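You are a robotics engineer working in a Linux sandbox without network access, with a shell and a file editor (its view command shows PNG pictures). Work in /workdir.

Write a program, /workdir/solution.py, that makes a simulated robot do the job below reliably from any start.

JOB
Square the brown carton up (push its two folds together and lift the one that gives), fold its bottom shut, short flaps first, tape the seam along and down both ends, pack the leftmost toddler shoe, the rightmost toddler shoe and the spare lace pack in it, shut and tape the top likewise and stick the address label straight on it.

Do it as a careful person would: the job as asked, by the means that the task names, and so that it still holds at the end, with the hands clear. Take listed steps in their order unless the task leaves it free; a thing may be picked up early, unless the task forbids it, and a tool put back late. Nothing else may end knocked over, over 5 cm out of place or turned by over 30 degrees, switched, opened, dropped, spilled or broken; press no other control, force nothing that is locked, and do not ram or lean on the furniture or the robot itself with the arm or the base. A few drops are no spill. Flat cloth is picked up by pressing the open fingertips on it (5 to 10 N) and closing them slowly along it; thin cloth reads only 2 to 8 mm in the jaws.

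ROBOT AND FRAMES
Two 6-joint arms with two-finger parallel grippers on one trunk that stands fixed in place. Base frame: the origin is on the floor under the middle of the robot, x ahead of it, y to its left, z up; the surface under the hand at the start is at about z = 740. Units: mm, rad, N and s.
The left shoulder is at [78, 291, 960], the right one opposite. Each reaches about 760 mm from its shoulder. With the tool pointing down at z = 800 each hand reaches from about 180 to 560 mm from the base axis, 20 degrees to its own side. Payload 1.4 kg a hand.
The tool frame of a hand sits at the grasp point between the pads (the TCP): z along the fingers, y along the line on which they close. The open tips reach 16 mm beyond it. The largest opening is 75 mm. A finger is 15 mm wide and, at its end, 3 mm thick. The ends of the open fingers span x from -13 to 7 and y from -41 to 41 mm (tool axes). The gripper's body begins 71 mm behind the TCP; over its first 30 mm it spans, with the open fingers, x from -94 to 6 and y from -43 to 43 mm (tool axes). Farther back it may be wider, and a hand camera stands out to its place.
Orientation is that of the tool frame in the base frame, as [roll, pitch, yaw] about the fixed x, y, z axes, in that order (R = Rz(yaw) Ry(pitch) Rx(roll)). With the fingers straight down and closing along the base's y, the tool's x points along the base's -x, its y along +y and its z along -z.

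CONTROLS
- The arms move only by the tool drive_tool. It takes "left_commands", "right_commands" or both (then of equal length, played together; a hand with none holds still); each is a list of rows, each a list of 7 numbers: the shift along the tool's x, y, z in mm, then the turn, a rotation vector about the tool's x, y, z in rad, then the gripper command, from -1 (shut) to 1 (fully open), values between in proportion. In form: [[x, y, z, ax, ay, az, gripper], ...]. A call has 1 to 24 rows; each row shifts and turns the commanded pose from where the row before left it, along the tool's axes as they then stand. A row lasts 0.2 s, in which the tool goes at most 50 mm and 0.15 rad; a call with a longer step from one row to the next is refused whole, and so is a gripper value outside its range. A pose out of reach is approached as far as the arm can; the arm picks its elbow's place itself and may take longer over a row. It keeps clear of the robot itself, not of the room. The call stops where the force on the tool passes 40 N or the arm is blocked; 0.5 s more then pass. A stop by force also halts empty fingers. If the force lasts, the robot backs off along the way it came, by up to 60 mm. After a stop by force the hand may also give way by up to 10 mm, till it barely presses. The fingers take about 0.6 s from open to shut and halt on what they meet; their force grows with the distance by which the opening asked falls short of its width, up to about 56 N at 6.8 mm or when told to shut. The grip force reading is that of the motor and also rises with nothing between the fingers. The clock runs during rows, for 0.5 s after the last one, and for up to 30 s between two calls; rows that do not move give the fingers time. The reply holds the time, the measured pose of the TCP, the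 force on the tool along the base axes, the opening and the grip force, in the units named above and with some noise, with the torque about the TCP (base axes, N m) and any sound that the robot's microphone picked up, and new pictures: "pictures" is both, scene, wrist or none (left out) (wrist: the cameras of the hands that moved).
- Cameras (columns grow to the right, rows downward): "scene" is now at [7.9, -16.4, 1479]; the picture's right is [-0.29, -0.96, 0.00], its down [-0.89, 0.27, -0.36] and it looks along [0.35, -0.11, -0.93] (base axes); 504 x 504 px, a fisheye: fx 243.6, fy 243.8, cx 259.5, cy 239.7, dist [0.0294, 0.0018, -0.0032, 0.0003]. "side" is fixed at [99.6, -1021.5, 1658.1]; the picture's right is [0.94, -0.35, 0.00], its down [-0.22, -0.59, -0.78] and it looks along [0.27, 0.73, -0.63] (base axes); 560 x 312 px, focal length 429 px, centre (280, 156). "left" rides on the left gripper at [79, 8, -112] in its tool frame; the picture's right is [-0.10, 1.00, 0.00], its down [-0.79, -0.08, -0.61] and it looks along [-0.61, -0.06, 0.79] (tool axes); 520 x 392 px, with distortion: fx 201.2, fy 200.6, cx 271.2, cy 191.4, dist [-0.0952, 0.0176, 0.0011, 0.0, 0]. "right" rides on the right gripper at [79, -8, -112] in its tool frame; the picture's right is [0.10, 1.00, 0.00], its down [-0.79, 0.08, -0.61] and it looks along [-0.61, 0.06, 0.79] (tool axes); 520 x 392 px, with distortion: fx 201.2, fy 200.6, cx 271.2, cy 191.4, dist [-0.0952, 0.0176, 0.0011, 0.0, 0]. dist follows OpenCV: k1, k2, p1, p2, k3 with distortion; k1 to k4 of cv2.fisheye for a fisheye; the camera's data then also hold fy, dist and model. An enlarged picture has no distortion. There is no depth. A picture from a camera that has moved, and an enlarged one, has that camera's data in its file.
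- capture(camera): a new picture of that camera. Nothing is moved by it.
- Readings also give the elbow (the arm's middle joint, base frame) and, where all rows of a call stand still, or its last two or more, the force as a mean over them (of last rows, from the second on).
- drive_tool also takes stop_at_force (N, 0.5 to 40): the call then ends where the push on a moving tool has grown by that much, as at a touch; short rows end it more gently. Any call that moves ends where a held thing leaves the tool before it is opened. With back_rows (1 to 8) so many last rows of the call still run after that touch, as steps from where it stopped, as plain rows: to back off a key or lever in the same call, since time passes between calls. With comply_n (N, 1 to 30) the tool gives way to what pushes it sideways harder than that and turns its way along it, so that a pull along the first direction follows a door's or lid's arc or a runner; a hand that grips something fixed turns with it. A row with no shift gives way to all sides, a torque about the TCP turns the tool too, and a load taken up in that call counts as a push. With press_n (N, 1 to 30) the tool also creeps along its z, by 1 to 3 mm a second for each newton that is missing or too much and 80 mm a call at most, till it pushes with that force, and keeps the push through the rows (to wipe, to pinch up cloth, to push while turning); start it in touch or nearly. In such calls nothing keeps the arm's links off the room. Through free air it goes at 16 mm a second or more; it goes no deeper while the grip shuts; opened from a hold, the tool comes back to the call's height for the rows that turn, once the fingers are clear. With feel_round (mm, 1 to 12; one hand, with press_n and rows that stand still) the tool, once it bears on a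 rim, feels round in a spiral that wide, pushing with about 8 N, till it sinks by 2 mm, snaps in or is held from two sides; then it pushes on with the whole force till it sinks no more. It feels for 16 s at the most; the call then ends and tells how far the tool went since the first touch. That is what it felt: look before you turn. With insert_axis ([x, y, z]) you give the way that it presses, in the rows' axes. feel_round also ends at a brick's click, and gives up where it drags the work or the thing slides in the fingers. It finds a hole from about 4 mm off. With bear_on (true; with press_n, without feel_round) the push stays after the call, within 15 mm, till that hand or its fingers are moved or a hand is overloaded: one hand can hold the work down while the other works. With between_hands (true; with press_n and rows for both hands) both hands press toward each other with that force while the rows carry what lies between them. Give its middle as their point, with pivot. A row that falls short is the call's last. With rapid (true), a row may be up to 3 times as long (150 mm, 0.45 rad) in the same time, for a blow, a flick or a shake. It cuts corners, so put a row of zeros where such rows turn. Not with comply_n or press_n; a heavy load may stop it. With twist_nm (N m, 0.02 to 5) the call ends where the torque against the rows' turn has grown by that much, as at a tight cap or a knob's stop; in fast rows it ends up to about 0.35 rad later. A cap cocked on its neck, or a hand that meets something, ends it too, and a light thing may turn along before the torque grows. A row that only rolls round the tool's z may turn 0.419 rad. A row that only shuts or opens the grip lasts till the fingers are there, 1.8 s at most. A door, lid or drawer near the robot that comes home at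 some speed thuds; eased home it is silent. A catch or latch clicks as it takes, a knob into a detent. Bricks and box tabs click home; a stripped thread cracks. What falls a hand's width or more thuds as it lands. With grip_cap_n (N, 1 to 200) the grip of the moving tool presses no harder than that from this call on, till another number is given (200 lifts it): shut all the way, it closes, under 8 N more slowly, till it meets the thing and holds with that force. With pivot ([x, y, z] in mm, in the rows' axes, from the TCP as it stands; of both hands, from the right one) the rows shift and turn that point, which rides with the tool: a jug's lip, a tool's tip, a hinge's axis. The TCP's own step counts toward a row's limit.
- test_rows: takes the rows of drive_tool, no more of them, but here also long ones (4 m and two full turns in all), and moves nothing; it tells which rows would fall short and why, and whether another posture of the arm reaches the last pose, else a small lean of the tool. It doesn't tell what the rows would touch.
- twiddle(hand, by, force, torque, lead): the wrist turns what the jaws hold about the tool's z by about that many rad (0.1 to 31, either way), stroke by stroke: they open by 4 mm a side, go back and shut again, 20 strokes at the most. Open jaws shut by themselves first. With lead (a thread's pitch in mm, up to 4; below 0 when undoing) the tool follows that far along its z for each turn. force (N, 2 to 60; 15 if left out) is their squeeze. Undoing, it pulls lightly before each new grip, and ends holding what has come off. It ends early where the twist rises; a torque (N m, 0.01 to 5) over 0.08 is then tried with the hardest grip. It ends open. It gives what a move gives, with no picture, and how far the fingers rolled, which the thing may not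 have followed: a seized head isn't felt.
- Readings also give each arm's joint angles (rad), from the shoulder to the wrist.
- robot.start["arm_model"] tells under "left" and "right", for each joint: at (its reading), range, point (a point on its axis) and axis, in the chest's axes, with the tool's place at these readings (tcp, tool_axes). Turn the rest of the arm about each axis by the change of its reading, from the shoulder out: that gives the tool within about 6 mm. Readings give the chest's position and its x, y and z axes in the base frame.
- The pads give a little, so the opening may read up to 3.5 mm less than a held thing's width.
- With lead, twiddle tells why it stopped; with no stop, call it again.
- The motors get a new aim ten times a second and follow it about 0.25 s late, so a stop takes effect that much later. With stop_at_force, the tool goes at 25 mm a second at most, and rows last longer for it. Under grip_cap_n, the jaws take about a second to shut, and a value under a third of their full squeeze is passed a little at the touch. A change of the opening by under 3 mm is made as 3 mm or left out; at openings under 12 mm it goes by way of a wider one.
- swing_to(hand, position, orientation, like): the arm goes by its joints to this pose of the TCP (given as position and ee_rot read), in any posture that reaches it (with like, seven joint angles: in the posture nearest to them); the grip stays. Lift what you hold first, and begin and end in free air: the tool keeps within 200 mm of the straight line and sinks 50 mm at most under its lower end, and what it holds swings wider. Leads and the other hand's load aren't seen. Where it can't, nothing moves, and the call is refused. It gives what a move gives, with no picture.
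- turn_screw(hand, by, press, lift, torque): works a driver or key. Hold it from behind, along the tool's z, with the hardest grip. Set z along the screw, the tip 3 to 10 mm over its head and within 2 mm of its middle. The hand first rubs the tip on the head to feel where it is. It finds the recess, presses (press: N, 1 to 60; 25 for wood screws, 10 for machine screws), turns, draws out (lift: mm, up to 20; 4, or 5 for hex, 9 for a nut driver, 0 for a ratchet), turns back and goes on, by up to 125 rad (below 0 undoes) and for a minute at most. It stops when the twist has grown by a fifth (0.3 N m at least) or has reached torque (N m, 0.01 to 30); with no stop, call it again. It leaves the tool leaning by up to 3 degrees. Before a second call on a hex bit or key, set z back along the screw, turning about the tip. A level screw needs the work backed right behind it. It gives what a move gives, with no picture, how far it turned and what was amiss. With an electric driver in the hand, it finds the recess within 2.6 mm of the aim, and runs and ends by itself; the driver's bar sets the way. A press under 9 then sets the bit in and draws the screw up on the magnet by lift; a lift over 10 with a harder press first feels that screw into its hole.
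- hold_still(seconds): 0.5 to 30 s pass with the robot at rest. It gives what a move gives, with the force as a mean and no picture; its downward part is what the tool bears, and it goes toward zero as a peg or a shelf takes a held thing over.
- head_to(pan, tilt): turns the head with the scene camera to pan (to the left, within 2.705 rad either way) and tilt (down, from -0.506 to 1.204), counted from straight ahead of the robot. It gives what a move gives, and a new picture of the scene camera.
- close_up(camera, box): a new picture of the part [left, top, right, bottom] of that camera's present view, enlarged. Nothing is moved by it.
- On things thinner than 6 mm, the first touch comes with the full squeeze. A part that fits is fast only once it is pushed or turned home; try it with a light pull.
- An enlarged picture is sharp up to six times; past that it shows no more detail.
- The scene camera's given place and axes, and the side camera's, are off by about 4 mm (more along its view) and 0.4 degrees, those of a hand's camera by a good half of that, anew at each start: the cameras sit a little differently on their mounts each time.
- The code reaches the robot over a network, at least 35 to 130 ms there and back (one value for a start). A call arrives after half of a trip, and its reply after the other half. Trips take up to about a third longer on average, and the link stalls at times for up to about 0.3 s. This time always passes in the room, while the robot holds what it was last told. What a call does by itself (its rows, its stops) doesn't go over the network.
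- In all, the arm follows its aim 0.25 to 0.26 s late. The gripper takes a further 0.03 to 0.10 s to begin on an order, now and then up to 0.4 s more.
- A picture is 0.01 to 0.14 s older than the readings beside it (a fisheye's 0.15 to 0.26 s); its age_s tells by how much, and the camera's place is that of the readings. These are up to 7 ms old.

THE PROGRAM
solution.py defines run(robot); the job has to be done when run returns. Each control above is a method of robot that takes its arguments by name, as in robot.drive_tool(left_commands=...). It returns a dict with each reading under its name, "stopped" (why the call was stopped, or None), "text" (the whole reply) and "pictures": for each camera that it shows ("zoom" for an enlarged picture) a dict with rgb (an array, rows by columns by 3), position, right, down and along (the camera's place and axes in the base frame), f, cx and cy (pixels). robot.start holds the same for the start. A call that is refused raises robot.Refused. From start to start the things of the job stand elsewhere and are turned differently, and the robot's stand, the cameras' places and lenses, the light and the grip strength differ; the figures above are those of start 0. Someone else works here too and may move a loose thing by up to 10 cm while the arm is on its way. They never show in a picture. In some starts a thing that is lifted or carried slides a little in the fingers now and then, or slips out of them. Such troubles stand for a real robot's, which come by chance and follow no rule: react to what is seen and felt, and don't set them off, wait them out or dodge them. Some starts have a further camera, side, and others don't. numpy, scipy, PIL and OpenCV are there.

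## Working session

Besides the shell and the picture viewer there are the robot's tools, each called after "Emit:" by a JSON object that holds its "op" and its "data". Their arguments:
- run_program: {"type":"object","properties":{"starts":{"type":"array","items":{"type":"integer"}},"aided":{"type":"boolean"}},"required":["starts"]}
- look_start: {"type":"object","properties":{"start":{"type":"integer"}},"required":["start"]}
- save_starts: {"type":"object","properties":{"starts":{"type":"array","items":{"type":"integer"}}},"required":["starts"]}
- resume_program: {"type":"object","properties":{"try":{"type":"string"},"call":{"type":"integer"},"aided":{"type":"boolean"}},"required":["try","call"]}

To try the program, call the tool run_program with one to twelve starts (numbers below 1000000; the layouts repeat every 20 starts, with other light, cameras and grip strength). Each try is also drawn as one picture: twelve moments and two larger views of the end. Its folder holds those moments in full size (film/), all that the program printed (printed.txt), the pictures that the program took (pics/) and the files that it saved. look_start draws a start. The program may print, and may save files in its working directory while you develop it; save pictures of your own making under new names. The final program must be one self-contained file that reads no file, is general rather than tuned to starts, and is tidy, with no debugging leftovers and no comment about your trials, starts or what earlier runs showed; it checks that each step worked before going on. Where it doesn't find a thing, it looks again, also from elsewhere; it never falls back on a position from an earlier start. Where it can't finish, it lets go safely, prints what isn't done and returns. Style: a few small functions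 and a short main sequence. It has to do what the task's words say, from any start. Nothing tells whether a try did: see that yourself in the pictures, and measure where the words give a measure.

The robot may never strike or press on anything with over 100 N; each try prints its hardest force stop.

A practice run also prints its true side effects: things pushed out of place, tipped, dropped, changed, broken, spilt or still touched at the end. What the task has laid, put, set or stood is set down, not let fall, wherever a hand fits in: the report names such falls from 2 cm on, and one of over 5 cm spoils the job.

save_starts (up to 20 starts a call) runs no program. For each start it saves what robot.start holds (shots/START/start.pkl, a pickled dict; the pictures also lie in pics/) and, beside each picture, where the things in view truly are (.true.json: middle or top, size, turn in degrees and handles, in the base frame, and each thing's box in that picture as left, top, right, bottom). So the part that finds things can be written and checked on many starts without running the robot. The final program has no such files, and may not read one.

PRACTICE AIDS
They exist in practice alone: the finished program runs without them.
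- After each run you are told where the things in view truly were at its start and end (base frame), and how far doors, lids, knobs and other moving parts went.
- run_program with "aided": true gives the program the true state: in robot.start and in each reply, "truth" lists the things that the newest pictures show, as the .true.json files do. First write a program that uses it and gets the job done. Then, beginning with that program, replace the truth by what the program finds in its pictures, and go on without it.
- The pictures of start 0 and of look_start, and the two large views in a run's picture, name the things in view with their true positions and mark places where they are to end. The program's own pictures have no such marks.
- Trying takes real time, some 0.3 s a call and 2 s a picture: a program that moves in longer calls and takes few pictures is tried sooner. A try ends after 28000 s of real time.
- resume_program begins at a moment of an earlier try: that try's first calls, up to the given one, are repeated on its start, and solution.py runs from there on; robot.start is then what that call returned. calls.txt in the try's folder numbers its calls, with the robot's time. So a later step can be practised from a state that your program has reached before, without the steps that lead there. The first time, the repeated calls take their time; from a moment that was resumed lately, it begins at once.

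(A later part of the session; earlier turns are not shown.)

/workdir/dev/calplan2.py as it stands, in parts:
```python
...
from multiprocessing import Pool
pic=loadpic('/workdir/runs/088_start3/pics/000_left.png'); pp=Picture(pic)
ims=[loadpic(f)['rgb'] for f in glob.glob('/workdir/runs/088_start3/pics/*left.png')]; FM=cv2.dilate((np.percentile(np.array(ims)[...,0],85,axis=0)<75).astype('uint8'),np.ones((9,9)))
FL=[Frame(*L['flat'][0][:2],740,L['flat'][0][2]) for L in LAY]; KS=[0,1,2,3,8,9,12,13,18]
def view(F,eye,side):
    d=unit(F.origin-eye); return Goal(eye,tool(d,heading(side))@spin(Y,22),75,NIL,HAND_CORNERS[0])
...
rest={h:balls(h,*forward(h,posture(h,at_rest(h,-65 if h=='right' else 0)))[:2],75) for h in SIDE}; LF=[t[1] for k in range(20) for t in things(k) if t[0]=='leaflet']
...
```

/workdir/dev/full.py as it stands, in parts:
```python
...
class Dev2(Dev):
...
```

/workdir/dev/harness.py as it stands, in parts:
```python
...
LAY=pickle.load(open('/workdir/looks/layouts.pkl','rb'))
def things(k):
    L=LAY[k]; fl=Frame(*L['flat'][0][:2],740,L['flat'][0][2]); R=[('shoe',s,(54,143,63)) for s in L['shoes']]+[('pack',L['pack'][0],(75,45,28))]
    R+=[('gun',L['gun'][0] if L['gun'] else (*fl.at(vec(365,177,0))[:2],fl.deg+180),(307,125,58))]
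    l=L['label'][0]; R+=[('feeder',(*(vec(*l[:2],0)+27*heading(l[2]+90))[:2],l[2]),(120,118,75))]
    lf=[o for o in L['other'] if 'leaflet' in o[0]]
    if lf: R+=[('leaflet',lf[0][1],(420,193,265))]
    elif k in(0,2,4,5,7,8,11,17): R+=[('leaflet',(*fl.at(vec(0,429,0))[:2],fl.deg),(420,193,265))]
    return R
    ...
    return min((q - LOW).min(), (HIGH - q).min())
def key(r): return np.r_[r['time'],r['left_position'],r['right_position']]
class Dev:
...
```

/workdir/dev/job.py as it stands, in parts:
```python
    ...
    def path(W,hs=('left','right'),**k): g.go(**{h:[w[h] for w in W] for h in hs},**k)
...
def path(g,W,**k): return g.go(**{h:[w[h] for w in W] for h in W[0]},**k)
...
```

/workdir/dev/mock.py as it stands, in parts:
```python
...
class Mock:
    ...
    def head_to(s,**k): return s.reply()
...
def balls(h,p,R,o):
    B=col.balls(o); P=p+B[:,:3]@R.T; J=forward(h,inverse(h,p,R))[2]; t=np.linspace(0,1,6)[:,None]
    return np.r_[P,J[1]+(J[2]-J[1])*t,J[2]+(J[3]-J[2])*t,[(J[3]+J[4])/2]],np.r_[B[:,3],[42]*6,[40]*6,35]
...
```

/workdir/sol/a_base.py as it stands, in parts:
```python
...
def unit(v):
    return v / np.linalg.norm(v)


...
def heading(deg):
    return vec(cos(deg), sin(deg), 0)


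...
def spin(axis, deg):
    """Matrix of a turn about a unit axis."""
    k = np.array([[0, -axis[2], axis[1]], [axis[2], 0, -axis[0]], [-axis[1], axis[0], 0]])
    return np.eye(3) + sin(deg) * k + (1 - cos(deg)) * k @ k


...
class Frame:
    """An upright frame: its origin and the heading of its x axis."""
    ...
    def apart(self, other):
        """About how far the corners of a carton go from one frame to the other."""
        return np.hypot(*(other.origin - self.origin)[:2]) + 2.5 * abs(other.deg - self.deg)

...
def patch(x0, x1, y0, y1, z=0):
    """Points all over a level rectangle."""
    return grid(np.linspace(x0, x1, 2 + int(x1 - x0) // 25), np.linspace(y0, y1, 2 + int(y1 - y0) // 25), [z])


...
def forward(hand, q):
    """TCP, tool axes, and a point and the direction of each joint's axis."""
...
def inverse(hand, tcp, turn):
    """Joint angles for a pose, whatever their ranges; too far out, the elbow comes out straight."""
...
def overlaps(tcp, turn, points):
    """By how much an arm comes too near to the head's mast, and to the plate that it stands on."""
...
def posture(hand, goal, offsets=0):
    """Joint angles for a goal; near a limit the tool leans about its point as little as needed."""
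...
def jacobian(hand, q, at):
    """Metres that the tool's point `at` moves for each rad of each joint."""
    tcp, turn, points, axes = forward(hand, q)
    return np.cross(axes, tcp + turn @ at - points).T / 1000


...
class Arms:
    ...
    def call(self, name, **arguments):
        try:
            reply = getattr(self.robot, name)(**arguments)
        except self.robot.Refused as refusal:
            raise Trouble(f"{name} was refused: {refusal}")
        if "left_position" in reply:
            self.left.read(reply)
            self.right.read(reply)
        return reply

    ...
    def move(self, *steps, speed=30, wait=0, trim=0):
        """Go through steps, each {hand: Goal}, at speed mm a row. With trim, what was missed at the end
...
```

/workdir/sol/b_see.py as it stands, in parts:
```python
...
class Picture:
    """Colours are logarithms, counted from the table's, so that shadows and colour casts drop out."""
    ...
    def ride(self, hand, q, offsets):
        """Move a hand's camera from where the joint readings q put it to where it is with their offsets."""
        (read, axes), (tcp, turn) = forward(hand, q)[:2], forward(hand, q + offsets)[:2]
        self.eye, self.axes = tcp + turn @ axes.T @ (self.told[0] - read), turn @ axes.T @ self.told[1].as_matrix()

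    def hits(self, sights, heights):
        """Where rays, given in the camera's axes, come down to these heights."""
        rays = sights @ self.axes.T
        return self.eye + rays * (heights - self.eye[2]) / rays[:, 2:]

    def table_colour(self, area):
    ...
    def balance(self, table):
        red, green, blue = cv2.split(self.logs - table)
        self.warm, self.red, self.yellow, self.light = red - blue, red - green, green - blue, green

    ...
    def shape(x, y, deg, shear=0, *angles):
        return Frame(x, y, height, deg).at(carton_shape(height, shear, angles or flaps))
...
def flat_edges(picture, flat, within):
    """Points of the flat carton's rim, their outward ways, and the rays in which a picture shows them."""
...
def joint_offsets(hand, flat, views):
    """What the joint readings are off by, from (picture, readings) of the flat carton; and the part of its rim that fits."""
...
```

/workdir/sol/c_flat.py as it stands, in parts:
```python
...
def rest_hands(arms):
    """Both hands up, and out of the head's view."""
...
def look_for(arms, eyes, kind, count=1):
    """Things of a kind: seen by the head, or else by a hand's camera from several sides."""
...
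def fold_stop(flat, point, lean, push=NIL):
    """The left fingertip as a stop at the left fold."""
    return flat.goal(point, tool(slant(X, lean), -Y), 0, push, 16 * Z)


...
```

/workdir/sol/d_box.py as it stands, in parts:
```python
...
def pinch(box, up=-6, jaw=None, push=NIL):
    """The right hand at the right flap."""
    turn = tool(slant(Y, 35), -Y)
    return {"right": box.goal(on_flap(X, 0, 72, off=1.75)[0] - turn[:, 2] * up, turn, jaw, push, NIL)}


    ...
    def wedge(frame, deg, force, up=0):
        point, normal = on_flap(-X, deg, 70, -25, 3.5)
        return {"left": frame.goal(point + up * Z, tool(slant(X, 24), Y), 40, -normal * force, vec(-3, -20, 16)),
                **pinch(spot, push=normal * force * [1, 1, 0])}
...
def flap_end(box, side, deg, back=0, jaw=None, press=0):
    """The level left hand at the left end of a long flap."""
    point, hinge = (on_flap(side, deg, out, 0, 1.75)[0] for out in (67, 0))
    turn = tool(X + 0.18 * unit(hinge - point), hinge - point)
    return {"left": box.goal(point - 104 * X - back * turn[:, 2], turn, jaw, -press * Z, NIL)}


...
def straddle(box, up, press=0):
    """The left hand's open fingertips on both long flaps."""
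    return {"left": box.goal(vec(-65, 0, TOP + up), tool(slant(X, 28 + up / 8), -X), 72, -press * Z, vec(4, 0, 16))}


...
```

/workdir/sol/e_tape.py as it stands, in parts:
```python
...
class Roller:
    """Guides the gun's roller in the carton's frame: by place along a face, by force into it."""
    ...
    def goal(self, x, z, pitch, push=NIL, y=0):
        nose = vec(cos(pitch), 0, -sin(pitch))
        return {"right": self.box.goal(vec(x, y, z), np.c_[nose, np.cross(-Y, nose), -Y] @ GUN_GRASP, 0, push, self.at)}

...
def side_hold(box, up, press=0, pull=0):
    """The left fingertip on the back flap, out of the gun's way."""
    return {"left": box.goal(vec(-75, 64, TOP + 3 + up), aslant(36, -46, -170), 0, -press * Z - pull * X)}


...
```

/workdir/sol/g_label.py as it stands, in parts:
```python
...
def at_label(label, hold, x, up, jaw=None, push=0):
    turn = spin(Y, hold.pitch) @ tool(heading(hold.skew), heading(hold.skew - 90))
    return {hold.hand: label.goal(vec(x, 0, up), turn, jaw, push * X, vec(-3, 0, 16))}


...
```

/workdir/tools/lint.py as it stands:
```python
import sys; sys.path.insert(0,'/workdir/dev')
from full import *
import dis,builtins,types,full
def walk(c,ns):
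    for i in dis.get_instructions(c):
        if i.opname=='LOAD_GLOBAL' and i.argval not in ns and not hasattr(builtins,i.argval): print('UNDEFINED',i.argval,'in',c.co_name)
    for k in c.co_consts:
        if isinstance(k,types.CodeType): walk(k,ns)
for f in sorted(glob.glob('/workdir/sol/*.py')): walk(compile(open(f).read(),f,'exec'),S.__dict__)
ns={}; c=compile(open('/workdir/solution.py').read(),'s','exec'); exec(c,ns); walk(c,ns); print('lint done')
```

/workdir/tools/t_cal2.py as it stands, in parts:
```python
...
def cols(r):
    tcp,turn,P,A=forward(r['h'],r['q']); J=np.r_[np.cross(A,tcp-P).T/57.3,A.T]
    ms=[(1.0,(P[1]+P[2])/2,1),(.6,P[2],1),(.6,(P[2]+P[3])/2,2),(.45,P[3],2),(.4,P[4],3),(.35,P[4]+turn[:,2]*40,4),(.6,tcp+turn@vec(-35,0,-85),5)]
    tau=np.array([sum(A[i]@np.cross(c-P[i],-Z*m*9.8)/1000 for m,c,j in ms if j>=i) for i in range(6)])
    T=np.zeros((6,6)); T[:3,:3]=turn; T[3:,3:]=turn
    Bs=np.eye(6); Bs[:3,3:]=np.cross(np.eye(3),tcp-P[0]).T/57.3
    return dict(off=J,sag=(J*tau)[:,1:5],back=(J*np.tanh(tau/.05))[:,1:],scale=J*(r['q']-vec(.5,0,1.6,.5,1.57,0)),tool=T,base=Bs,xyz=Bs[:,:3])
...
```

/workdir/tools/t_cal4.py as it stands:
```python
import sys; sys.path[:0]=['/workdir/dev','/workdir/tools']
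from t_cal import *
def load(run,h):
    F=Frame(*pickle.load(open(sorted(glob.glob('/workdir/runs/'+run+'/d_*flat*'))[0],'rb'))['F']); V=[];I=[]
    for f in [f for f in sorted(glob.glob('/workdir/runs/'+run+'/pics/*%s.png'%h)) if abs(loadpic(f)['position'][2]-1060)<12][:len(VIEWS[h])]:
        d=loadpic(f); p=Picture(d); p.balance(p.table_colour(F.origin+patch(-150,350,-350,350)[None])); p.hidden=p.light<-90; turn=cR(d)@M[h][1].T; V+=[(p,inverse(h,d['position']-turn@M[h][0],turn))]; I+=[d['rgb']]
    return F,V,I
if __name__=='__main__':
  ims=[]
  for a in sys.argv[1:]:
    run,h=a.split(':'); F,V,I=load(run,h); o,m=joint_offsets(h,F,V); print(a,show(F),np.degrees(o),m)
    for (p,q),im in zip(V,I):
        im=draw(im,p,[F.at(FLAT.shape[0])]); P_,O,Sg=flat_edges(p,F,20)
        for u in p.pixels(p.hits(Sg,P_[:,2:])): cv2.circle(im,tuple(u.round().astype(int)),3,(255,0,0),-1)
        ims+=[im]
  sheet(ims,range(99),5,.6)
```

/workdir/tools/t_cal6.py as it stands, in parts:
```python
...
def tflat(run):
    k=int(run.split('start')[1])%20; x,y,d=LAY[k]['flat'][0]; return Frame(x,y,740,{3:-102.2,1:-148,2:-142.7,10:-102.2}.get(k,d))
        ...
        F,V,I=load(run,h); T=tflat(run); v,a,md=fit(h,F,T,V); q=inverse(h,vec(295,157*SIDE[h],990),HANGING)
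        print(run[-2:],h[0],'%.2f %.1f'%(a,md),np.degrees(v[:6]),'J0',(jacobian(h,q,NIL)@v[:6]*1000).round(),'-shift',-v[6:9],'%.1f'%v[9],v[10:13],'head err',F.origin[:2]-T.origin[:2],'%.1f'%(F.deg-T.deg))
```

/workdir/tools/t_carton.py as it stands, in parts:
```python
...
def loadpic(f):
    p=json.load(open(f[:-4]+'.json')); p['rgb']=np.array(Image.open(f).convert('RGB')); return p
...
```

```bash
cd /workdir; cat > tools/t_cal7.py <<'E'
from t_cal6 import *
def fit(h,F,T,V,m,alpha=1):
    o,_=joint_offsets(h,F,V); lik=np.r_[np.radians([1.5,1.5,1.5,3,3,3]),[15*('b' in m)]*3,1.,[15 if 't' in m else 2.5]*3,[.003]*3,'a' in m]+1e-9; x=np.r_[o/lik[:6],np.zeros(11)]
    def mis(x):
        v=x*lik; gaps=[]
        for (p,q),(P,O,Sg) in zip(V,edges):
            p.ride(h,q,v[:6]); t0,R=forward(h,q)[:2]; p.eye=p.eye+R@v[10:13]+v[6:9]+(forward(h,q+v[:6])[0]-t0)*(v[16]+alpha-1); p.axes=p.axes@Rotation.from_rotvec(v[13:16]).as_matrix(); gaps+=[*(((p.hits(Sg,P[:,2:])-P)*O).sum(1)-v[9])]
        return np.r_[np.arcsinh(np.array(gaps)/1.5),1.5*x]
    for it in range(2):
        edges=[flat_edges(p,T,25) for p,_ in V]; r=least_squares(mis,x); x=r.x
    return x*lik,np.mean(r.fun[:-17]**2)
if __name__=='__main__':
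 for run in sys.argv[1:]:
  for h in SIDE:
    out=[]
    for m,a in(('',1),('b',1),('t',1),('',0),('b',0),('a',1)):
        F,V,I=load(run,h); v,c=fit(h,F,tflat(run),V,m,a); out+=['%s%d %.2f'%(m,a,c)]
        if m=='t': tt=v[10:13]
    print(run[-2:],h[0],*out,'alpha %.2f'%(v[16]+1),np.degrees(v[:6]),tt)
E
python3 tools/t_cal7.py 090_start3 091_start21 091_start22 091_start30 2>&1 | cut -c1-200
```

```text
t3 l 1 1.31 b1 1.06 t1 1.30 0 1.49 b0 0.88 a1 1.21 alpha 0.50 [ 1.  -0.3 -0.3  0.3  3.8 -1.2] [-4.4 -0.5  5.6]
t3 r 1 1.49 b1 1.29 t1 1.49 0 1.83 b0 1.57 a1 1.29 alpha 2.96 [ 0.1 -0.7  0.5 -0.5  0.8  3.2] [-2.8 -0.1 -3.1]
21 l 1 0.94 b1 0.91 t1 0.95 0 1.51 b0 1.22 a1 0.93 alpha 0.91 [-0.8 -0.4  0.4  1.7  1.  -3.2] [ 2.6  1.2 -4.7]
21 r 1 1.84 b1 1.08 t1 1.74 0 2.62 b0 1.72 a1 1.73 alpha 0.54 [-1.9 -3.  -0.9  4.1 -0.7 -4.6] [-2.8 -1.  12. ]
22 l 1 0.92 b1 0.88 t1 0.90 0 1.49 b0 1.22 a1 0.88 alpha 0.73 [-0.8 -0.7 -0.3  3.9  2.1  0.5] [-0.2  1.7  0.2]
22 r 1 2.34 b1 0.86 t1 1.55 0 2.92 b0 1.40 a1 1.87 alpha 3.19 [-0.9 -3.4  2.1 -0.2 -0.6 -4. ] [-2.4  6.7 17.8]
30 l 1 1.10 b1 0.90 t1 1.09 0 1.00 b0 0.86 a1 0.70 alpha -1.00 [ 0.3 -0.5  1.1  0.7  2.2 -1.1] [-3.6  0.6  2. ]
30 r 1 1.40 b1 1.04 t1 1.36 0 2.14 b0 1.32 a1 1.35 alpha 1.43 [-1.  -1.1 -0.4  1.7 -0.8 -1.3] [-1.7  0.7  4.7]
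```

```bash
cd /workdir; cat > /tmp/t.py <<'E'
import sys; sys.path[:0]=['/workdir/dev','/workdir/tools']
from t_cal6 import *
def loadall(run,h):
    F=Frame(*pickle.load(open(sorted(glob.glob('/workdir/runs/'+run+'/d_*flat*'))[0],'rb'))['F']); V=[]
    for f in [f for r in(run,'090_start3','091_start23') for f in sorted(glob.glob('/workdir/runs/'+r+'/pics/*%s.png'%h))[:99 if r==run else 6]]:
        d=loadpic(f); p=Picture(d); p.balance(p.table_colour(F.origin+patch(-150,350,-350,350)[None])); p.hidden=p.light<-90; turn=cR(d)@M[h][1].T; V+=[(p,inverse(h,d['position']-turn@M[h][0],turn))]
    return F,V
for run in('088_start3','088_start43'):
  for h in SIDE:
        F,V=loadall(run,h); T=tflat(run); v,a,md=fit(h,F,T,V); q=inverse(h,vec(295,157*SIDE[h],990),HANGING)
        print(run[-2:],h[0],len(V),'%.2f %.1f'%(a,md),np.degrees(v[:6]),'J0',(jacobian(h,q,NIL)@v[:6]*1000).round(),'-shift',-v[6:9],'%.1f'%v[9],v[10:13])
for k in(1,2,3,10): s=pickle.load(open('/workdir/looks/%d.pkl'%k,'rb'))['start']; print(s['left_position'],s['right_position'],s['chest position'])
E
python3 /tmp/t.py
```

```text
t3 l 43 0.44 2.1 [ 1.7  2.  -0.1 -1.1  3.4 -0.3] J0 [  6.  -1. -10.] -shift [ -8.4   0.3 -11.7] -1.7 [ 1.7 -0.4 -0.2]
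t3 r 36 0.48 1.9 [ 0.1 -0.3  0.6 -0.8  1.2  3.3] J0 [ 2.  0. -2.] -shift [ 0.4  1.1 -5.3] -0.1 [-2.4 -0.5 -3.6]
43 l 43 0.45 2.2 [ 1.6  1.8  0.  -1.1  3.2 -0.2] J0 [  5.  -1. -10.] -shift [ -7.3  -0.3 -11.7] -1.2 [ 1.5 -0.4 -1.1]
43 r 36 0.44 2.4 [-0.  -0.1 -0.1 -0.1  1.3  3.1] J0 [ 2. -1.  0.] -shift [ 0.8 -0.3 -4.1] 0.3 [-1.5  1.   2.6]
[297.9, 152.8, 976.2] [287.5, -166.6, 1017.1] [0.0, 0.1, 960.1]
[273.3, 16.6, 977.6] [345.9, -321.5, 976.9] [0.0, 0.1, 960.1]
[330.3, 217.2, 976.0] [263.5, -74.6, 1016.6] [-0.1, -0.0, 960.0]
[319.6, 230.4, 975.8] [266.9, -50.3, 977.1] [-0.0, -0.1, 960.1]
```

```bash
cd /workdir; cp solution.py dev/stub.py; cat > dev/calplan4.py <<'E'
from calplan2 import *
import calplan2
def safe(h,q,k):
    p,R,J,_=forward(h,q); B=balls(h,p,R,75); o=rest['left' if h=='right' else 'right']
    return not overlaps(p,R,J).any() and (B[0][:-13,2]-B[1][:-13]).min()>790 and col.apart(B,o)>75 and col.apart(B,col.MAST)>65 and col.gap((B[0][:-13],B[1][:-13]),col.PLATE)>25 and (h=='right' or q[0]>-.02) and ((B[0][:-13]-vec(200,340,0))@heading(58)+B[1][:-13]).max()<(0 if q[0]>.3 else 130) and all((wedge(B,p_) if n=='leaflet' else col.gap(B,(vec(*p_[:2],740+sz[2]/2),spin(Z,p_[2]),np.array(sz)/2)))>40 for n,p_,sz in things(k))
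rng=np.random.default_rng(0); OUT={}
for k in(2,1,10,8):
  for h in SIDE:
    home=posture(h,REST[h]); Q=[home]
    while len(Q)<29 or not all(safe(h,x,k) or abs(x-home).max()<.25 for x in np.linspace(Q[-1],home,12)):
        tg=FL[k].at(vec(*rng.uniform(-1,1,2)*[150,90],0)); z=rng.choice([930,950,1000,1100]); eye=vec(*tg[:2]+rng.normal(0,(z-740)*.35,2),z)
        if tg[0]<240: continue
        g=view(Frame(*tg,0),eye,rng.uniform(0,360)); q=inverse(h,g.point-g.turn@g.at,g.turn)
        if min((q-LOW).min(),(HIGH-q).min())<.1 or q[1]<-.9 or abs(q-Q[-1]).max()>2: continue
        if all(safe(h,x,k) or abs(x-home).max()<.25 for x in np.linspace(q,Q[-1],12)): Q+=[q]
    OUT[k,h]=Q[1:]+[home]; print(k,h,len(Q),(np.min(Q,0)*57).round(),(np.max(Q,0)*57).round(),np.percentile([forward(h,q)[0][2] for q in Q],[10,50,90]))
pickle.dump(OUT,open('/workdir/dev/views4.pkl','wb'))
E
timeout 500 python3 dev/calplan4.py; cat > solution.py <<'E'
import sys; sys.path.insert(0,'/workdir/dev')
from full import *
def run(robot):
    d=Dev2(robot); a,e=d.arms,d.eyes; rest_hands(a); F=look_for(a,e,FLAT); k=int(np.argmin([F.apart(Frame(*L['flat'][0][:2],740,L['flat'][0][2])) for L in LAY]))
    V=pickle.load(open('/workdir/dev/views4.pkl','rb')); pickle.dump({x:y for x,y in robot.start.items() if x!='pictures'},open('st.pkl','wb'))
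    for h in SIDE:
        for q in V[k,h]:
            a.move({h:Goal(*forward(h,q)[:2],75,NIL,NIL)},speed=45,wait=1); d.tap.capture(camera=h)
    d.tap.head_to(pan=2.,tilt=-.4)
E
python3 tools/lint.py
```

```text
2 left 32 [  -0.  -19.   33.   -3.   41. -110.] [ 75.  66. 136.  84. 109. 111.] [829.91 892.92 974.41]
2 right 29 [-65. -32.  83.  31.  59. -67.] [ 55.  49. 137.  81. 115.  94.] [815.12 864.46 977.45]
1 left 74 [  -0.  -19.   30.   -2.   29. -110.] [ 74.  71. 147.  84. 126. 111.] [829.04 870.93 980.81]
1 right 29 [-65. -35.  63.  36.  48. -98.] [ 60.  59. 148.  81. 127. 102.] [822.41 867.55 970.41]
10 left 34 [  -0.  -19.   53.   -4.   41. -106.] [ 81.  52. 140.  84. 129. 107.] [836.83 876.67 976.68]
10 right 29 [-65. -29.  46.  29.  49. -73.] [ 62.  69. 133.  81. 118. 106.] [821.17 884.3  989.36]
8 left 49 [  -0.  -19.   30.  -19.   43. -102.] [ 79.  71. 137.  84. 114. 111.] [820.74 884.97 985.78]
8 right 29 [-65. -36.  82.  25.  53. -92.] [ 63.  49. 147.  81. 127. 100.] [813.48 846.8  970.22]
lint done
```

Emit:
{"op": "run_program", "data": {"starts": [2,1,8], "aided": true}}

```text
start 2: the program ran to its end; ended at 180 s after 127 calls; force stops 0; side effects: none; picture: runs/092_start2/film.png
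truly, at the start (base frame, mm): toddler shoe middle [526.0, -23.0, 771.0], turned -140.0 degrees; brown carton inside top [263.0, -156.0, 828.0], turned -143.0 degrees; toddler shoe middle [455.0, -77.0, 771.0], turned -146.0 degrees; spare lace pack middle [412.0, 104.0, 754.0], turned 46.0 degrees; address label middle [584.0, -180.0, 815.0], turned -143.0 degrees; brown carton front top flap middle [347.0, -266.0, 742.0], turned to 0.0 degrees (shut 90.0, open 0.0); brown carton left top flap middle [372.0, -241.0, 749.0], turned to 0.0 degrees (shut 90.0, open 0.0); brown carton left bottom flap middle [263.0, -98.0, 749.0], turned to 0.0 degrees (shut 90.0, open 0.0); brown carton back top flap middle [212.0, -369.0, 752.0], turned to 0.0 degrees (shut 90.0, open 0.0); brown carton left wall middle [318.0, -170.0, 749.0], turned to 2.0 degrees (shut 90.0, open 0.0); brown carton front bottom flap middle [233.0, -116.0, 742.0], turned to 0.0 degrees (shut 90.0, open 0.0); brown carton back wall middle [155.0, -294.0, 752.0], turned to 178.0 degrees (shut 90.0, open 0.0); carton leaflet middle [482.0, -583.0, 873.0], turned -143.0 degrees; label feeder middle [599.0, -201.0, 777.0], turned -143.0 degrees; brown carton back bottom flap middle [98.0, -220.0, 752.0], turned to 0.0 degrees (shut 90.0, open 0.0); red tape gun middle [37.0, -604.0, 769.0], turned 37.0 degrees
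truly, at the end (base frame, mm): brown carton middle [290.0, -191.0, 742.0], turned -143.0 degrees; toddler shoe middle [526.0, -23.0, 771.0], turned -140.0 degrees; brown carton inside top [263.0, -156.0, 828.0], turned -143.0 degrees; toddler shoe middle [455.0, -77.0, 771.0], turned -146.0 degrees; spare lace pack middle [412.0, 104.0, 754.0], turned 46.0 degrees; address label middle [584.0, -180.0, 815.0], turned -143.0 degrees; red tape gun middle [37.0, -604.0, 769.0], turned 37.0 degrees; brown carton back top flap middle [212.0, -369.0, 752.0], turned to 0.0 degrees (shut 90.0, open 0.0); brown carton back wall middle [155.0, -294.0, 752.0], turned to 178.0 degrees (shut 90.0, open 0.0); carton leaflet middle [482.0, -583.0, 873.0], turned -143.0 degrees; brown carton back bottom flap middle [98.0, -220.0, 752.0], turned to 0.0 degrees (shut 90.0, open 0.0); brown carton front top flap middle [347.0, -266.0, 742.0], turned to 0.0 degrees (shut 90.0, open 0.0); brown carton left top flap middle [372.0, -241.0, 749.0], turned to 0.0 degrees (shut 90.0, open 0.0)
truly, parts that move: brown carton front top flap turns from 90 (shut) to 0 (open) degrees: 0 at the start, 0 to 0 on the way, 0 at the end; brown carton left top flap turns from 90 (shut) to 0 (open) degrees: 0 at the start, 0 to 0 on the way, 0 at the end; brown carton left bottom flap turns from 90 (shut) to 0 (open) degrees: 0 at the start, 0 to 0 on the way, 0 at the end; brown carton back top flap turns from 90 (shut) to 0 (open) degrees: 0 at the start, 0 to 0 on the way, 0 at the end; brown carton left wall turns from 90 (shut) to 0 (open) degrees: 2 at the start, 2 to 2 on the way, 2 at the end; brown carton front bottom flap turns from 90 (shut) to 0 (open) degrees: 0 at the start, 0 to 0 on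 the way, 0 at the end; brown carton back wall turns from 90 (shut) to 0 (open) degrees: 178 at the start, 178 to 178 on the way, 178 at the end; brown carton back bottom flap turns from 90 (shut) to 0 (open) degrees: 0 at the start, 0 to 0 on the way, 0 at the end

start 1: the program ran to its end; ended at 250 s after 211 calls; force stops 0; side effects: none; picture: runs/092_start1/film.png
truly, at the start (base frame, mm): toddler shoe middle [593.0, 121.0, 771.0], turned -120.0 degrees; brown carton inside top [451.0, -115.0, 828.0], turned -148.0 degrees; toddler shoe middle [548.0, 36.0, 771.0], turned -142.0 degrees; spare lace pack middle [519.0, 246.0, 754.0], turned -28.0 degrees; address label middle [738.0, 28.0, 815.0], turned -142.0 degrees; brown carton back bottom flap middle [281.0, -163.0, 752.0], turned to 0.0 degrees (shut 90.0, open 0.0); brown carton right bottom flap middle [253.0, -185.0, 745.0], turned to -0.0 degrees (shut 90.0, open 0.0); brown carton back wall middle [331.0, -243.0, 752.0], turned to 178.0 degrees (shut 90.0, open 0.0); brown carton back top flap middle [381.0, -323.0, 752.0], turned to 0.0 degrees (shut 90.0, open 0.0); brown carton front bottom flap middle [425.0, -73.0, 742.0], turned to 0.0 degrees (shut 90.0, open 0.0); brown carton left bottom flap middle [457.0, -58.0, 749.0], turned to 0.0 degrees (shut 90.0, open 0.0); brown carton left wall middle [505.0, -134.0, 749.0], turned to 2.0 degrees (shut 90.0, open 0.0); brown carton front top flap middle [525.0, -233.0, 742.0], turned to 0.0 degrees (shut 90.0, open 0.0); brown carton left top flap middle [552.0, -211.0, 749.0], turned to 0.0 degrees (shut 90.0, open 0.0); red tape gun middle [324.0, -558.0, 769.0], turned 39.0 degrees
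truly, at the end (base frame, mm): toddler shoe middle [593.0, 121.0, 771.0], turned -120.0 degrees; brown carton inside top [451.0, -115.0, 828.0], turned -148.0 degrees; toddler shoe middle [548.0, 36.0, 771.0], turned -142.0 degrees; spare lace pack middle [519.0, 246.0, 754.0], turned -28.0 degrees; address label middle [738.0, 28.0, 815.0], turned -142.0 degrees; red tape gun middle [324.0, -558.0, 769.0], turned 39.0 degrees; shoe wipe middle [149.0, -724.0, 747.0], its own corners [[143.0, -716.0, 749.0], [143.0, -727.0, 744.0], [155.0, -735.0, 746.0], [156.0, -727.0, 741.0]], 49% lying open; brown carton right top flap middle [349.0, -338.0, 745.0], turned to -0.0 degrees (shut 90.0, open 0.0); brown carton back top flap middle [381.0, -323.0, 752.0], turned to 0.0 degrees (shut 90.0, open 0.0); brown carton right wall middle [301.0, -262.0, 745.0], turned to 2.0 degrees (shut 90.0, open 0.0); brown carton back wall middle [331.0, -243.0, 752.0], turned to 178.0 degrees (shut 90.0, open 0.0); brown carton right bottom flap middle [253.0, -185.0, 745.0], turned to -0.0 degrees (shut 90.0, open 0.0)
truly, parts that move: brown carton back bottom flap turns from 90 (shut) to 0 (open) degrees: 0 at the start, 0 to 0 on the way, 0 at the end; brown carton right bottom flap turns from 90 (shut) to 0 (open) degrees: -0 at the start, -0 to -0 on the way, -0 at the end; brown carton back wall turns from 90 (shut) to 0 (open) degrees: 178 at the start, 178 to 178 on the way, 178 at the end; brown carton back top flap turns from 90 (shut) to 0 (open) degrees: 0 at the start, 0 to 0 on the way, 0 at the end; brown carton front bottom flap turns from 90 (shut) to 0 (open) degrees: 0 at the start, 0 to 0 on the way, 0 at the end; brown carton left bottom flap turns from 90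 (shut) to 0 (open) degrees: 0 at the start, 0 to 0 on the way, 0 at the end; brown carton left wall turns from 90 (shut) to 0 (open) degrees: 2 at the start, 2 to 2 on the way, 2 at the end; brown carton front top flap turns from 90 (shut) to 0 (open) degrees: 0 at the start, 0 to 0 on the way, 0 at the end

start 8: the program ran to its end; ended at 205 s after 161 calls; force stops 0; side effects: none; picture: runs/092_start8/film.png
truly, at the start (base frame, mm): toddler shoe middle [606.0, -82.0, 771.0], turned -146.0 degrees; brown carton inside top [330.0, -186.0, 828.0], turned -149.0 degrees; toddler shoe middle [529.0, -128.0, 771.0], turned -152.0 degrees; spare lace pack middle [454.0, -3.0, 754.0], turned -85.0 degrees; address label middle [647.0, -244.0, 815.0], turned -149.0 degrees; brown carton back wall middle [208.0, -313.0, 752.0], turned to 178.0 degrees (shut 90.0, open 0.0); brown carton left wall middle [383.0, -206.0, 749.0], turned to 2.0 degrees (shut 90.0, open 0.0); brown carton front top flap middle [402.0, -304.0, 742.0], turned to 0.0 degrees (shut 90.0, open 0.0); brown carton front bottom flap middle [304.0, -144.0, 742.0], turned to 0.0 degrees (shut 90.0, open 0.0); brown carton back top flap middle [257.0, -393.0, 752.0], turned to 0.0 degrees (shut 90.0, open 0.0); brown carton back bottom flap middle [160.0, -233.0, 752.0], turned to 0.0 degrees (shut 90.0, open 0.0); brown carton left top flap middle [430.0, -283.0, 749.0], turned to 0.0 degrees (shut 90.0, open 0.0); brown carton left bottom flap middle [337.0, -129.0, 749.0], turned to 0.0 degrees (shut 90.0, open 0.0); label feeder middle [660.0, -266.0, 777.0], turned -149.0 degrees; carton leaflet middle [504.0, -634.0, 873.0], turned -149.0 degrees; red tape gun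 middle [59.0, -609.0, 769.0], turned 31.0 degrees
truly, at the end (base frame, mm): toddler shoe middle [606.0, -82.0, 771.0], turned -146.0 degrees; brown carton inside top [330.0, -186.0, 828.0], turned -149.0 degrees; toddler shoe middle [529.0, -128.0, 771.0], turned -152.0 degrees; spare lace pack middle [454.0, -3.0, 754.0], turned -85.0 degrees; address label middle [647.0, -244.0, 815.0], turned -149.0 degrees; red tape gun middle [59.0, -609.0, 769.0], turned 31.0 degrees; brown carton back top flap middle [257.0, -393.0, 752.0], turned to 0.0 degrees (shut 90.0, open 0.0); brown carton back wall middle [208.0, -313.0, 752.0], turned to 178.0 degrees (shut 90.0, open 0.0); brown carton back bottom flap middle [160.0, -233.0, 752.0], turned to 0.0 degrees (shut 90.0, open 0.0); carton leaflet middle [504.0, -634.0, 873.0], turned -149.0 degrees; brown carton front top flap middle [402.0, -304.0, 742.0], turned to 0.0 degrees (shut 90.0, open 0.0); brown carton left top flap middle [430.0, -283.0, 749.0], turned to 0.0 degrees (shut 90.0, open 0.0)
truly, parts that move: brown carton back wall turns from 90 (shut) to 0 (open) degrees: 178 at the start, 178 to 178 on the way, 178 at the end; brown carton left wall turns from 90 (shut) to 0 (open) degrees: 2 at the start, 2 to 2 on the way, 2 at the end; brown carton front top flap turns from 90 (shut) to 0 (open) degrees: 0 at the start, 0 to 0 on the way, 0 at the end; brown carton front bottom flap turns from 90 (shut) to 0 (open) degrees: 0 at the start, 0 to 0 on the way, 0 at the end; brown carton back top flap turns from 90 (shut) to 0 (open) degrees: 0 at the start, 0 to 0 on the way, 0 at the end; brown carton back bottom flap turns from 90 (shut) to 0 (open) degrees: 0 at the start, 0 to 0 on the way,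 0 at the end; brown carton left top flap turns from 90 (shut) to 0 (open) degrees: 0 at the start, 0 to 0 on the way, 0 at the end; brown carton left bottom flap turns from 90 (shut) to 0 (open) degrees: 0 at the start, 0 to 0 on the way, 0 at the end
```

```bash
cd /workdir; cp dev/stub.py solution.py; cat > tools/t_cal8.py <<'E'
from t_cal6 import *
import t_cal6
def loadall(run,h,T):
    V=[]
    for f in sorted(glob.glob('/workdir/runs/'+run+'/pics/*%s.png'%h)):
        d=loadpic(f); p=Picture(d)
        try: p.balance(p.table_colour(T.origin+patch(-150,350,-350,350)[None]))
        except Exception: continue
        p.hidden=p.light<-90; turn=cR(d)@M[h][1].T; V+=[(p,inverse(h,d['position']-turn@M[h][0],turn))]
    tab=np.median([(p.logs[0,0]-[p.red[0,0]+p.light[0,0],p.light[0,0],p.light[0,0]-p.yellow[0,0]]) for p,q in V],0)
    for p,q in V: p.balance(tab); p.hidden=p.light<-90
    return V
if __name__=='__main__':
  OUT={}
  for run in('088_start3','092_start1','092_start2','092_start8'):
    T=tflat(run)
    if run[-1]=='8': T=Frame(280.5,-268.7,740,-148.6)
    for h in SIDE:
        V=loadall(run,h,T); v,a,md=fit(h,T,T,V); R=[]
        for p,q in V:
            P,O,Sg=flat_edges(p,T,22); Hh=p.hits(Sg,P[:,2:]); ray=Hh-p.eye; n=O-Z*((O*ray).sum(1)/ray[:,2])[:,None]; tcp,turn=forward(h,q)[:2]
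            A=np.c_[n,np.cross(Hh-tcp,n)/57.3]; w=(Rotation.from_matrix(p.axes)*p.told[1].inv()); x=np.r_[p.eye+w.apply(tcp-p.told[0])-tcp,np.degrees(w.as_rotvec())]
            R+=[dict(h=h,q=q,A=A,y=A@x-((Hh-P)*O).sum(1),kind=abs(O@T.turn[:,0])>.5,dist=np.linalg.norm(ray,axis=1),z=p.eye[2])]
        OUT[run[-1],h]=R; print(run,h,len(V),'%.2f %.1f'%(a,md),np.degrees(v[:6]),v[6:13])
  pickle.dump(OUT,open('/workdir/dev/cal8.pkl','wb'))
E
time python3 tools/t_cal8.py 2>&1 | grep -v -i "warn\|return\|ret ="
cat > tools/t_cal9.py <<'E'
import sys; sys.argv=sys.argv[:1]
from t_cal2 import *
D=pickle.load(open('/workdir/dev/cal8.pkl','rb'))
PR=dict(off=vec(1.5,1.5,1.5,3,3,3),xyz=10,cam=vec(2.3,2.3,4,.23,.23,.23),base=vec(10,10,10,1.5,1.5,1.5),sag=vec(.3,.3,1,1),back=.5,scale=1,tool=vec(8,8,8,2,2,2),len=4,sin=1,play=.5)
def design(R,m):
    out=[]
    for i,r in enumerate(R):
        c=cols(r); tcp,turn,P,A=forward(r['h'],r['q']); e=turn@HAND_CORNERS[0]; c['cam']=c['tool'].copy(); c['cam'][:3,3:]=np.cross(turn.T,-e).T/57.3
        c['len']=np.r_[np.array([unit(P[j+1]-P[j]) for j in range(4)]+[A[1]]).T,np.zeros((3,5))]; c['sin']=np.c_[c['off']*np.sin(2*r['q']),c['off']*np.cos(2*r['q'])]; c['play']=c['off']*np.sign(r['q']-R[i-1]['q'])
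        out+=[np.hstack([c[k]*PR[k] for k in m])]
    return out
def solve(R,C,idx,sig=1.5,prior=2):
    A=np.concatenate([np.c_[R[i]['A']@C[i],R[i]['kind'],~R[i]['kind']] for i in idx]); y=np.concatenate([R[i]['y'] for i in idx]); w=np.ones(len(y))
    for it in range(15):
        x=np.linalg.solve(A.T*w@A/sig**2+prior**2*np.eye(A.shape[1]),A.T*w@y/sig**2); w=1/(1+((A@x-y)/2.5)**2)
    return x
res=lambda R,C,i,x:np.c_[R[i]['A']@C[i],R[i]['kind'],~R[i]['kind']]@x-R[i]['y']
if __name__=='__main__':
  for m in('off cam','off cam xyz','off cam base','off cam base sag','off cam base back','off cam base play','off cam base scale','off cam base tool','off cam base len','off cam base sin','off cam len','off cam scale sin'):
    out=[]
    for key,R in D.items():
        C=design(R,m.split()); N=len(R); e=[]
        for f in range(4):
            x=solve(R,C,[i for i in range(N) if i%4!=f]); e+=[res(R,C,i,x) for i in range(N) if i%4==f]
        out+=[np.mean(np.minimum(abs(np.concatenate(e)),10))]
    print('%-20s'%m,*['%.2f'%o for o in out],'| %.2f'%np.mean(out))
  for key,R in D.items():
    C=design(R,['off','base','cam']); x=solve(R,C,range(len(R))); print(key,x[:6]*PR['off'],x[6:12]*PR['base'],x[12:18]*PR['cam'],x[18:],'raw %.1f'%np.mean(abs(np.concatenate([r['y'] for r in R]))))
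E
python3 tools/t_cal9.py
```

```text
088_start3 left 31 0.41 2.2 [ 1.8  2.1 -0.3 -0.9  3.4 -0.4] [ 8.7  0.4 11.9 -1.3  1.6 -0.4 -0.5]
088_start3 right 24 0.45 1.9 [-0.2 -0.2  0.4 -0.7  1.3  3.2] [-2.8  0.8  6.3  0.6 -3.2 -1.  -4.2]
092_start1 left 75 0.44 2.4 [ 1.1  0.8  0.3  1.3  0.8 -1.4] [18.1  6.4  4.3 -0.  -1.3 -0.7  2.1]
092_start1 right 30 0.51 1.7 [-0.5 -1.6  1.4  0.9 -0.6 -2.6] [ 8.1  2.1 -0.6  1.   1.  -4.1 -0.6]
092_start2 left 33 0.58 1.5 [ 2.   2.  -0.7  3.   1.8  3.1] [21.9  3.9  8.  -2.7  0.7 -0.4 -2.6]
092_start2 right 30 0.59 1.5 [-0.7 -1.6  1.4  3.9 -0.5 -3.4] [22.   4.3 -2.9 -0.5 -0.8 -4.7 -0.5]
092_start8 left 50 0.42 2.2 [ 1.7  1.3  0.3 -0.2  1.5 -1.7] [16.6  4.3  8.3 -1.1  0.9  0.5 -4.5]
092_start8 right 30 0.55 1.3 [-1.4 -2.3  1.9  2.2 -0.8  4.7] [15.   1.9 -3.5 -0.5 -0.8  2.  -1.3]
off cam              3.37 2.82 3.12 3.10 2.93 3.85 3.21 3.21 | 3.20
off cam xyz          2.53 2.70 2.78 2.68 2.39 2.25 2.99 2.14 | 2.56
off cam base         1.89 2.33 1.80 1.80 1.89 1.69 1.88 1.70 | 1.87
off cam base sag     1.75 2.31 1.80 1.66 1.96 1.55 1.86 1.64 | 1.82
off cam base back    1.88 1.97 1.79 1.62 1.84 1.55 1.86 1.69 | 1.78
off cam base play    1.76 2.56 1.63 1.75 1.73 1.61 1.62 1.62 | 1.79
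off cam base scale   1.85 2.37 1.79 1.63 1.95 1.60 1.86 1.63 | 1.83
off cam base tool    1.90 2.33 1.81 1.78 1.92 1.70 1.90 1.72 | 1.88
off cam base len     1.89 2.43 1.81 1.73 1.94 1.57 1.86 1.66 | 1.86
off cam base sin     2.14 2.41 1.80 1.70 1.92 1.64 1.94 1.73 | 1.91
off cam len          2.99 2.77 3.17 2.33 2.88 2.66 3.06 2.67 | 2.82
off cam scale sin    3.29 2.77 3.17 2.34 3.21 2.58 3.33 2.63 | 2.92
('3', 'left') [ 0.7  1.6 -0.  -1.1  3.1 -0.2] [-3.4 -3.6  8.   1.  -1.8 -0.7] [ 0.3  0.7 -0.9  0.1 -0.2 -0. ] [ 0.6 -0.2] raw 16.6
('3', 'right') [ 0.   0.9  0.3 -0.9  1.3  3.1] [-6.6 -4.  -4.7  1.1 -1.6  0. ] [ 1.5 -1.1 -5.2 -0.   0.   0. ] [-0.1 -0.7] raw 10.9
('1', 'left') [ 0.1  1.2 -0.   1.7  0.6 -1.2] [ 1.4 -1.7 -8.2 -0.  -2.2 -0.1] [-0.2 -0.5  1.6 -0.   0.1  0. ] [ 1.7 -0.3] raw 15.8
('1', 'right') [-0.1  1.5  0.5  1.2 -0.7 -2.4] [  0.6  -2.3 -13.7   0.8  -3.1  -0.1] [ 3.6  1.9 -2.2 -0.1 -0.3 -0.1] [0.4 0.1] raw 7.8
('2', 'left') [ 0.6  1.1 -0.   2.7  1.6  3.3] [ 9.7  1.5  1.4  0.7 -2.1 -0.6] [ 2.3  1.7 -1.7  0.2 -0.2 -0.1] [0.7 1.2] raw 22.0
('2', 'right') [-0.4  0.6  0.9  3.7 -0.5 -3.4] [ 12.9   1.7 -10.9   0.7  -2.5  -0.4] [ 2.6 -0.4 -3.5  0.1  0.1 -0. ] [1.2 0.5] raw 15.6
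('8', 'left') [ 0.3  1.2  0.1 -0.1  0.9 -1.4] [-5.6 -3.9  1.4  0.8 -2.6 -0.3] [-0.4  2.  -3.6  0.3 -0.  -0. ] [3.3 0.5] raw 10.7
('8', 'right') [-0.5 -0.1  0.7  2.8 -0.7  5. ] [  7.3  -4.8 -10.3   0.9  -1.9  -0.5] [-0.5  0.3 -4.   0.2 -0.1  0. ] [1.9 0.5] raw 12.3
real	1m2.083s
user	1m32.813s
sys	0m0.632s
```

```bash
cd /workdir; cat > tools/t_cal10.py <<'E'
from t_cal9 import *
import t_cal9,t_cal2
_c=t_cal2.cols
def cols2(r):
    c=_c(r); c['rot']=c['base'][:,3:5]; c['world']=np.eye(6)[:,3:]; return c
t_cal9.cols=cols2; PR.update(rot=3,world=3)
def pooled(own,shared,hands=SIDE):
    K=[k for k in D if k[1] in hands]; As=[];ys=[]
    for j,k in enumerate(K):
        R=D[k]; C=design(R,own); Sh=design(R,shared); n=C[0].shape[1]+2
        for r,c,s in zip(R,C,Sh):
            a=np.zeros((len(r['y']),n*len(K))); a[:,j*n:j*n+n]=np.c_[r['A']@c,r['kind'],~r['kind']]; As+=[np.c_[a,r['A']@s]]; ys+=[r['y']]
    A=np.concatenate(As); y=np.concatenate(ys); w=np.ones(len(y))
    for it in range(12): x=np.linalg.solve(A.T*w@A/2.25+4*np.eye(A.shape[1]),A.T*w@y/2.25); w=1/(1+((A@x-y)/2.5)**2)
    sc=lambda m:np.concatenate([np.ones(design(R[:1],[k])[0].shape[1])*PR[k] for k in m]); return np.mean(np.minimum(abs(A@x-y),10)),x[n*len(K):]*sc(shared),{k:x[j*n:j*n+n-2]*sc(own) for j,k in enumerate(K)}
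if __name__=='__main__':
  np.set_printoptions(precision=2)
  for h in SIDE:
    for m in('rot','world','rot world','rot sag','rot back','rot play','rot sag back play','rot scale'):
        e,s,o=pooled(['off','xyz','cam'],m.split(),[h]); print(h[0],m,'%.2f'%e,s)
  np.set_printoptions(precision=1)
  e,s,o=pooled(['off','xyz','cam'],['rot']); print(e,s)
  for (k,h),x in o.items():
    st=pickle.load(open('/workdir/looks/%s.pkl'%k,'rb'))['start']; c=cols2(dict(h=h,q=Arm(h,st).angles)); print(k,h[0],x[:6],x[6:9],'err at start',c['off']@x[:6]+c['xyz']@x[6:9]+c['rot']@s)
E
python3 tools/t_cal10.py
```

```text
l rot 1.76 [ 0.58 -2.12]
l world 2.16 [ 0.42 -1.71 -0.2 ]
l rot world 1.76 [ 0.92 -1.8  -0.23 -0.28 -0.06]
l rot sag 1.72 [ 0.55 -2.05  0.05 -0.01  0.33  0.35]
l rot back 1.74 [ 0.44 -2.15  0.1  -0.    0.14  0.04  0.14]
l rot play 1.62 [ 0.57 -2.11 -0.14 -0.05 -0.02 -0.03 -0.02 -0.06]
l rot sag back play 1.56 [ 0.49 -2.08  0.04  0.01  0.25  0.01  0.05  0.01  0.05  0.12  0.03 -0.14 -0.05 -0.02 -0.03 -0.02 -0.06]
l rot scale 1.72 [ 0.5  -2.12 -0.14 -0.11 -0.38 -0.41 -0.1  -0.06]
r rot 1.68 [ 0.87 -2.28]
r world 1.82 [ 0.45 -1.31  0.05]
r rot world 1.68 [ 0.72 -2.07  0.15 -0.16  0.04]
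r rot sag 1.61 [ 0.95 -2.31  0.06 -0.04  0.52  0.87]
r rot back 1.57 [ 0.92 -2.4   0.24  0.16  0.15  0.1   0.32]
r rot play 1.62 [ 0.83 -2.27 -0.14 -0.05 -0.01 -0.01 -0.03 -0.02]
r rot sag back play 1.48 [ 0.91 -2.28  0.05 -0.05  0.28  0.28  0.23  0.21  0.14  0.07  0.16 -0.14 -0.05 -0.   -0.01 -0.03  0.01]
r rot scale 1.61 [ 0.94 -2.34 -0.19  0.35 -0.04 -0.49 -0.29 -0.06]
1.735958612389314 [ 0.7 -2.1]
3 l [ 1.3  1.8 -0.2 -1.   3.1 -0.1] [-4.3 -2.8  4.7] err at start [ 0.9 -1.9  4.9  3.9 -2.4 -1.5]
3 r [-0.1  0.9  0.2 -0.9  1.3  3.2] [-8.9 -1.7 -7. ] err at start [-5.4 -0.5 -3.3 -0.4 -2.8 -3.3]
1 l [ 0.1  1.   0.   1.6  0.5 -1.2] [-0.6 -4.9 -3.3] err at start [-6.5 -0.3  0.2  2.4 -0.1 -1.3]
1 r [-0.4  0.7  0.6  1.2 -0.7 -2.5] [ 3.  -1.4 -9.6] err at start [-5.1 -6.6 -3.8  0.2  0.4  2.1]
2 l [ 1.2  1.1 -0.   2.7  1.6  3.3] [9.2 1.2 1.2] err at start [-0.9  5.3 -0.   4.5 -0.9  2.1]
2 r [-0.8  0.3  0.9  3.8 -0.5 -3.5] [14.4  2.1 -9.7] err at start [-6.1 -1.8 -1.7  1.5  2.9  2.7]
8 l [ 0.7  1.2  0.1 -0.1  1.  -1.4] [-1.3 -2.3  3.1] err at start [-1.3 -1.6  8.   1.3 -0.7 -2.2]
8 r [-1.   0.   0.6  2.8 -0.7  5. ] [  6.5  -4.1 -11.2] err at start [-8.2 -4.4 -2.2  1.   1.5 -6. ]
```

```bash
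cd /workdir; cat > /tmp/t.py <<'E'
import sys; sys.path[:0]=['/workdir/dev','/workdir/tools']
from t_cal10 import *
b=Frame(430,-180,876,-48); b2=Frame(430,-180,794,-48)
WP={'left':[straddle(b,0),flap_end(b,Y,0),side_hold(b2,0),{'left':fold_stop(Frame(340,-150,740,-90),vec(-220,0,0),37)},at_label(Frame(680,-50,815,-40),HOLDS[0],-30,0)],
      'right':[pinch(b),Roller(None,b).goal(135,0,92),Roller(None,b).goal(-135,0,18),Roller(None,b2).goal(0,65,60),{'right':Goal(vec(340,-380,750),UPRIGHT)}]}
rng=np.random.default_rng(0); PR.update(off=vec(1,1,.7,3,3,3))
for name,m,rot,mean,xyz in(('free',['off','xyz','rot'],3,0,10),('mean',['off','xyz','rot'],.5,1,10),('mean+cam',['off','xyz','rot','cam'],.5,1,10)):
  for prior in(2,4):
   for N in(5,8,12):
    E=[]
    for (k,h),R in D.items():
        W=[dict(h=h,q=posture(h,s[h])) for s in WP[h]]; PR.update(rot=3,xyz=10); fm=['off','xyz','rot','cam']; x=solve(R,design(R,fm),range(len(R))); ref=np.array(design(W,fm[:3]))@x[:11]
        PR.update(rot=rot,xyz=xyz); mu=vec(.7,-2.1)*mean; R2=[dict(r,y=r['y']-r['A']@cols2(r)['rot']@mu) for r in R]; C=design(R2,m); good=[i for i,r in enumerate(R) if len(r['y'])>14]
        for t in range(10):
            x=solve(R2,C,rng.choice(good,N,False),prior=prior); E+=[np.array(design(W,m[:3]))@x[:11]+[cols2(w)['rot']@mu for w in W]-ref]
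        if name=='free' and N==5 and prior==2: print(k,h[0],*ref[:,:3].round().astype(int))
    print(name,prior,N,np.sqrt((np.array(E)**2).mean((0,1))))
E
python3 /tmp/t.py
```

```text
3 l [-3 -9 -1] [-4 -8  5] [-3 -7 -6] [ 1  0 -1] [-1 -8  6]
3 r [-6 -7  0] [-7 -8  2] [-6 -8  0] [-7 -7  2] [-5 -4 -3]
1 l [-2  4 -9] [ -1  -1 -11] [-2  1 -7] [-1  2 -6] [ 2 -2 -6]
1 r [-6 -4 -4] [-5 -6 -5] [  1  -4 -12] [ -3  -5 -11] [-1  3 -9]
2 l [-4  5 -5] [ 0 -3 -9] [-2  1 -1] [2 4 1] [ 7 -4 -1]
2 r [-5 -5 -5] [  3  -5 -10] [ 16  -4 -14] [  7  -6 -19] [-1  5 -6]
8 l [-6 -4 -1] [-7 -6  3] [-4 -3  0] [-1  1  2] [-3 -4  8]
8 r [-10  -8  -1] [-6 -9 -5] [ 11  -9 -13] [  0  -9 -15] [-8 -2 -5]
free 2 5 [2.6 3.6 4.3 0.5 0.5 0.3]
free 2 8 [2.1 3.  3.5 0.4 0.4 0.3]
free 2 12 [1.7 2.5 3.6 0.4 0.4 0.2]
free 4 5 [2.3 3.7 4.  0.5 0.6 0.3]
free 4 8 [2.  3.  3.8 0.4 0.4 0.3]
free 4 12 [1.6 2.6 3.6 0.3 0.4 0.2]
mean 2 5 [2.4 3.3 3.9 0.4 0.5 0.3]
mean 2 8 [2.  2.7 3.4 0.3 0.4 0.3]
mean 2 12 [1.7 2.4 3.4 0.3 0.4 0.2]
mean 4 5 [2.5 3.3 3.8 0.4 0.5 0.3]
mean 4 8 [2.2 3.  3.5 0.4 0.4 0.3]
mean 4 12 [1.9 2.9 3.3 0.3 0.4 0.2]
mean+cam 2 5 [2.3 2.9 3.7 0.4 0.4 0.3]
mean+cam 2 8 [1.8 2.1 2.6 0.3 0.3 0.3]
mean+cam 2 12 [1.2 1.4 2.  0.2 0.2 0.2]
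mean+cam 4 5 [2.3 3.  4.1 0.4 0.5 0.3]
mean+cam 4 8 [1.7 2.6 3.  0.3 0.4 0.2]
mean+cam 4 12 [1.6 2.1 2.6 0.3 0.3 0.2]
```

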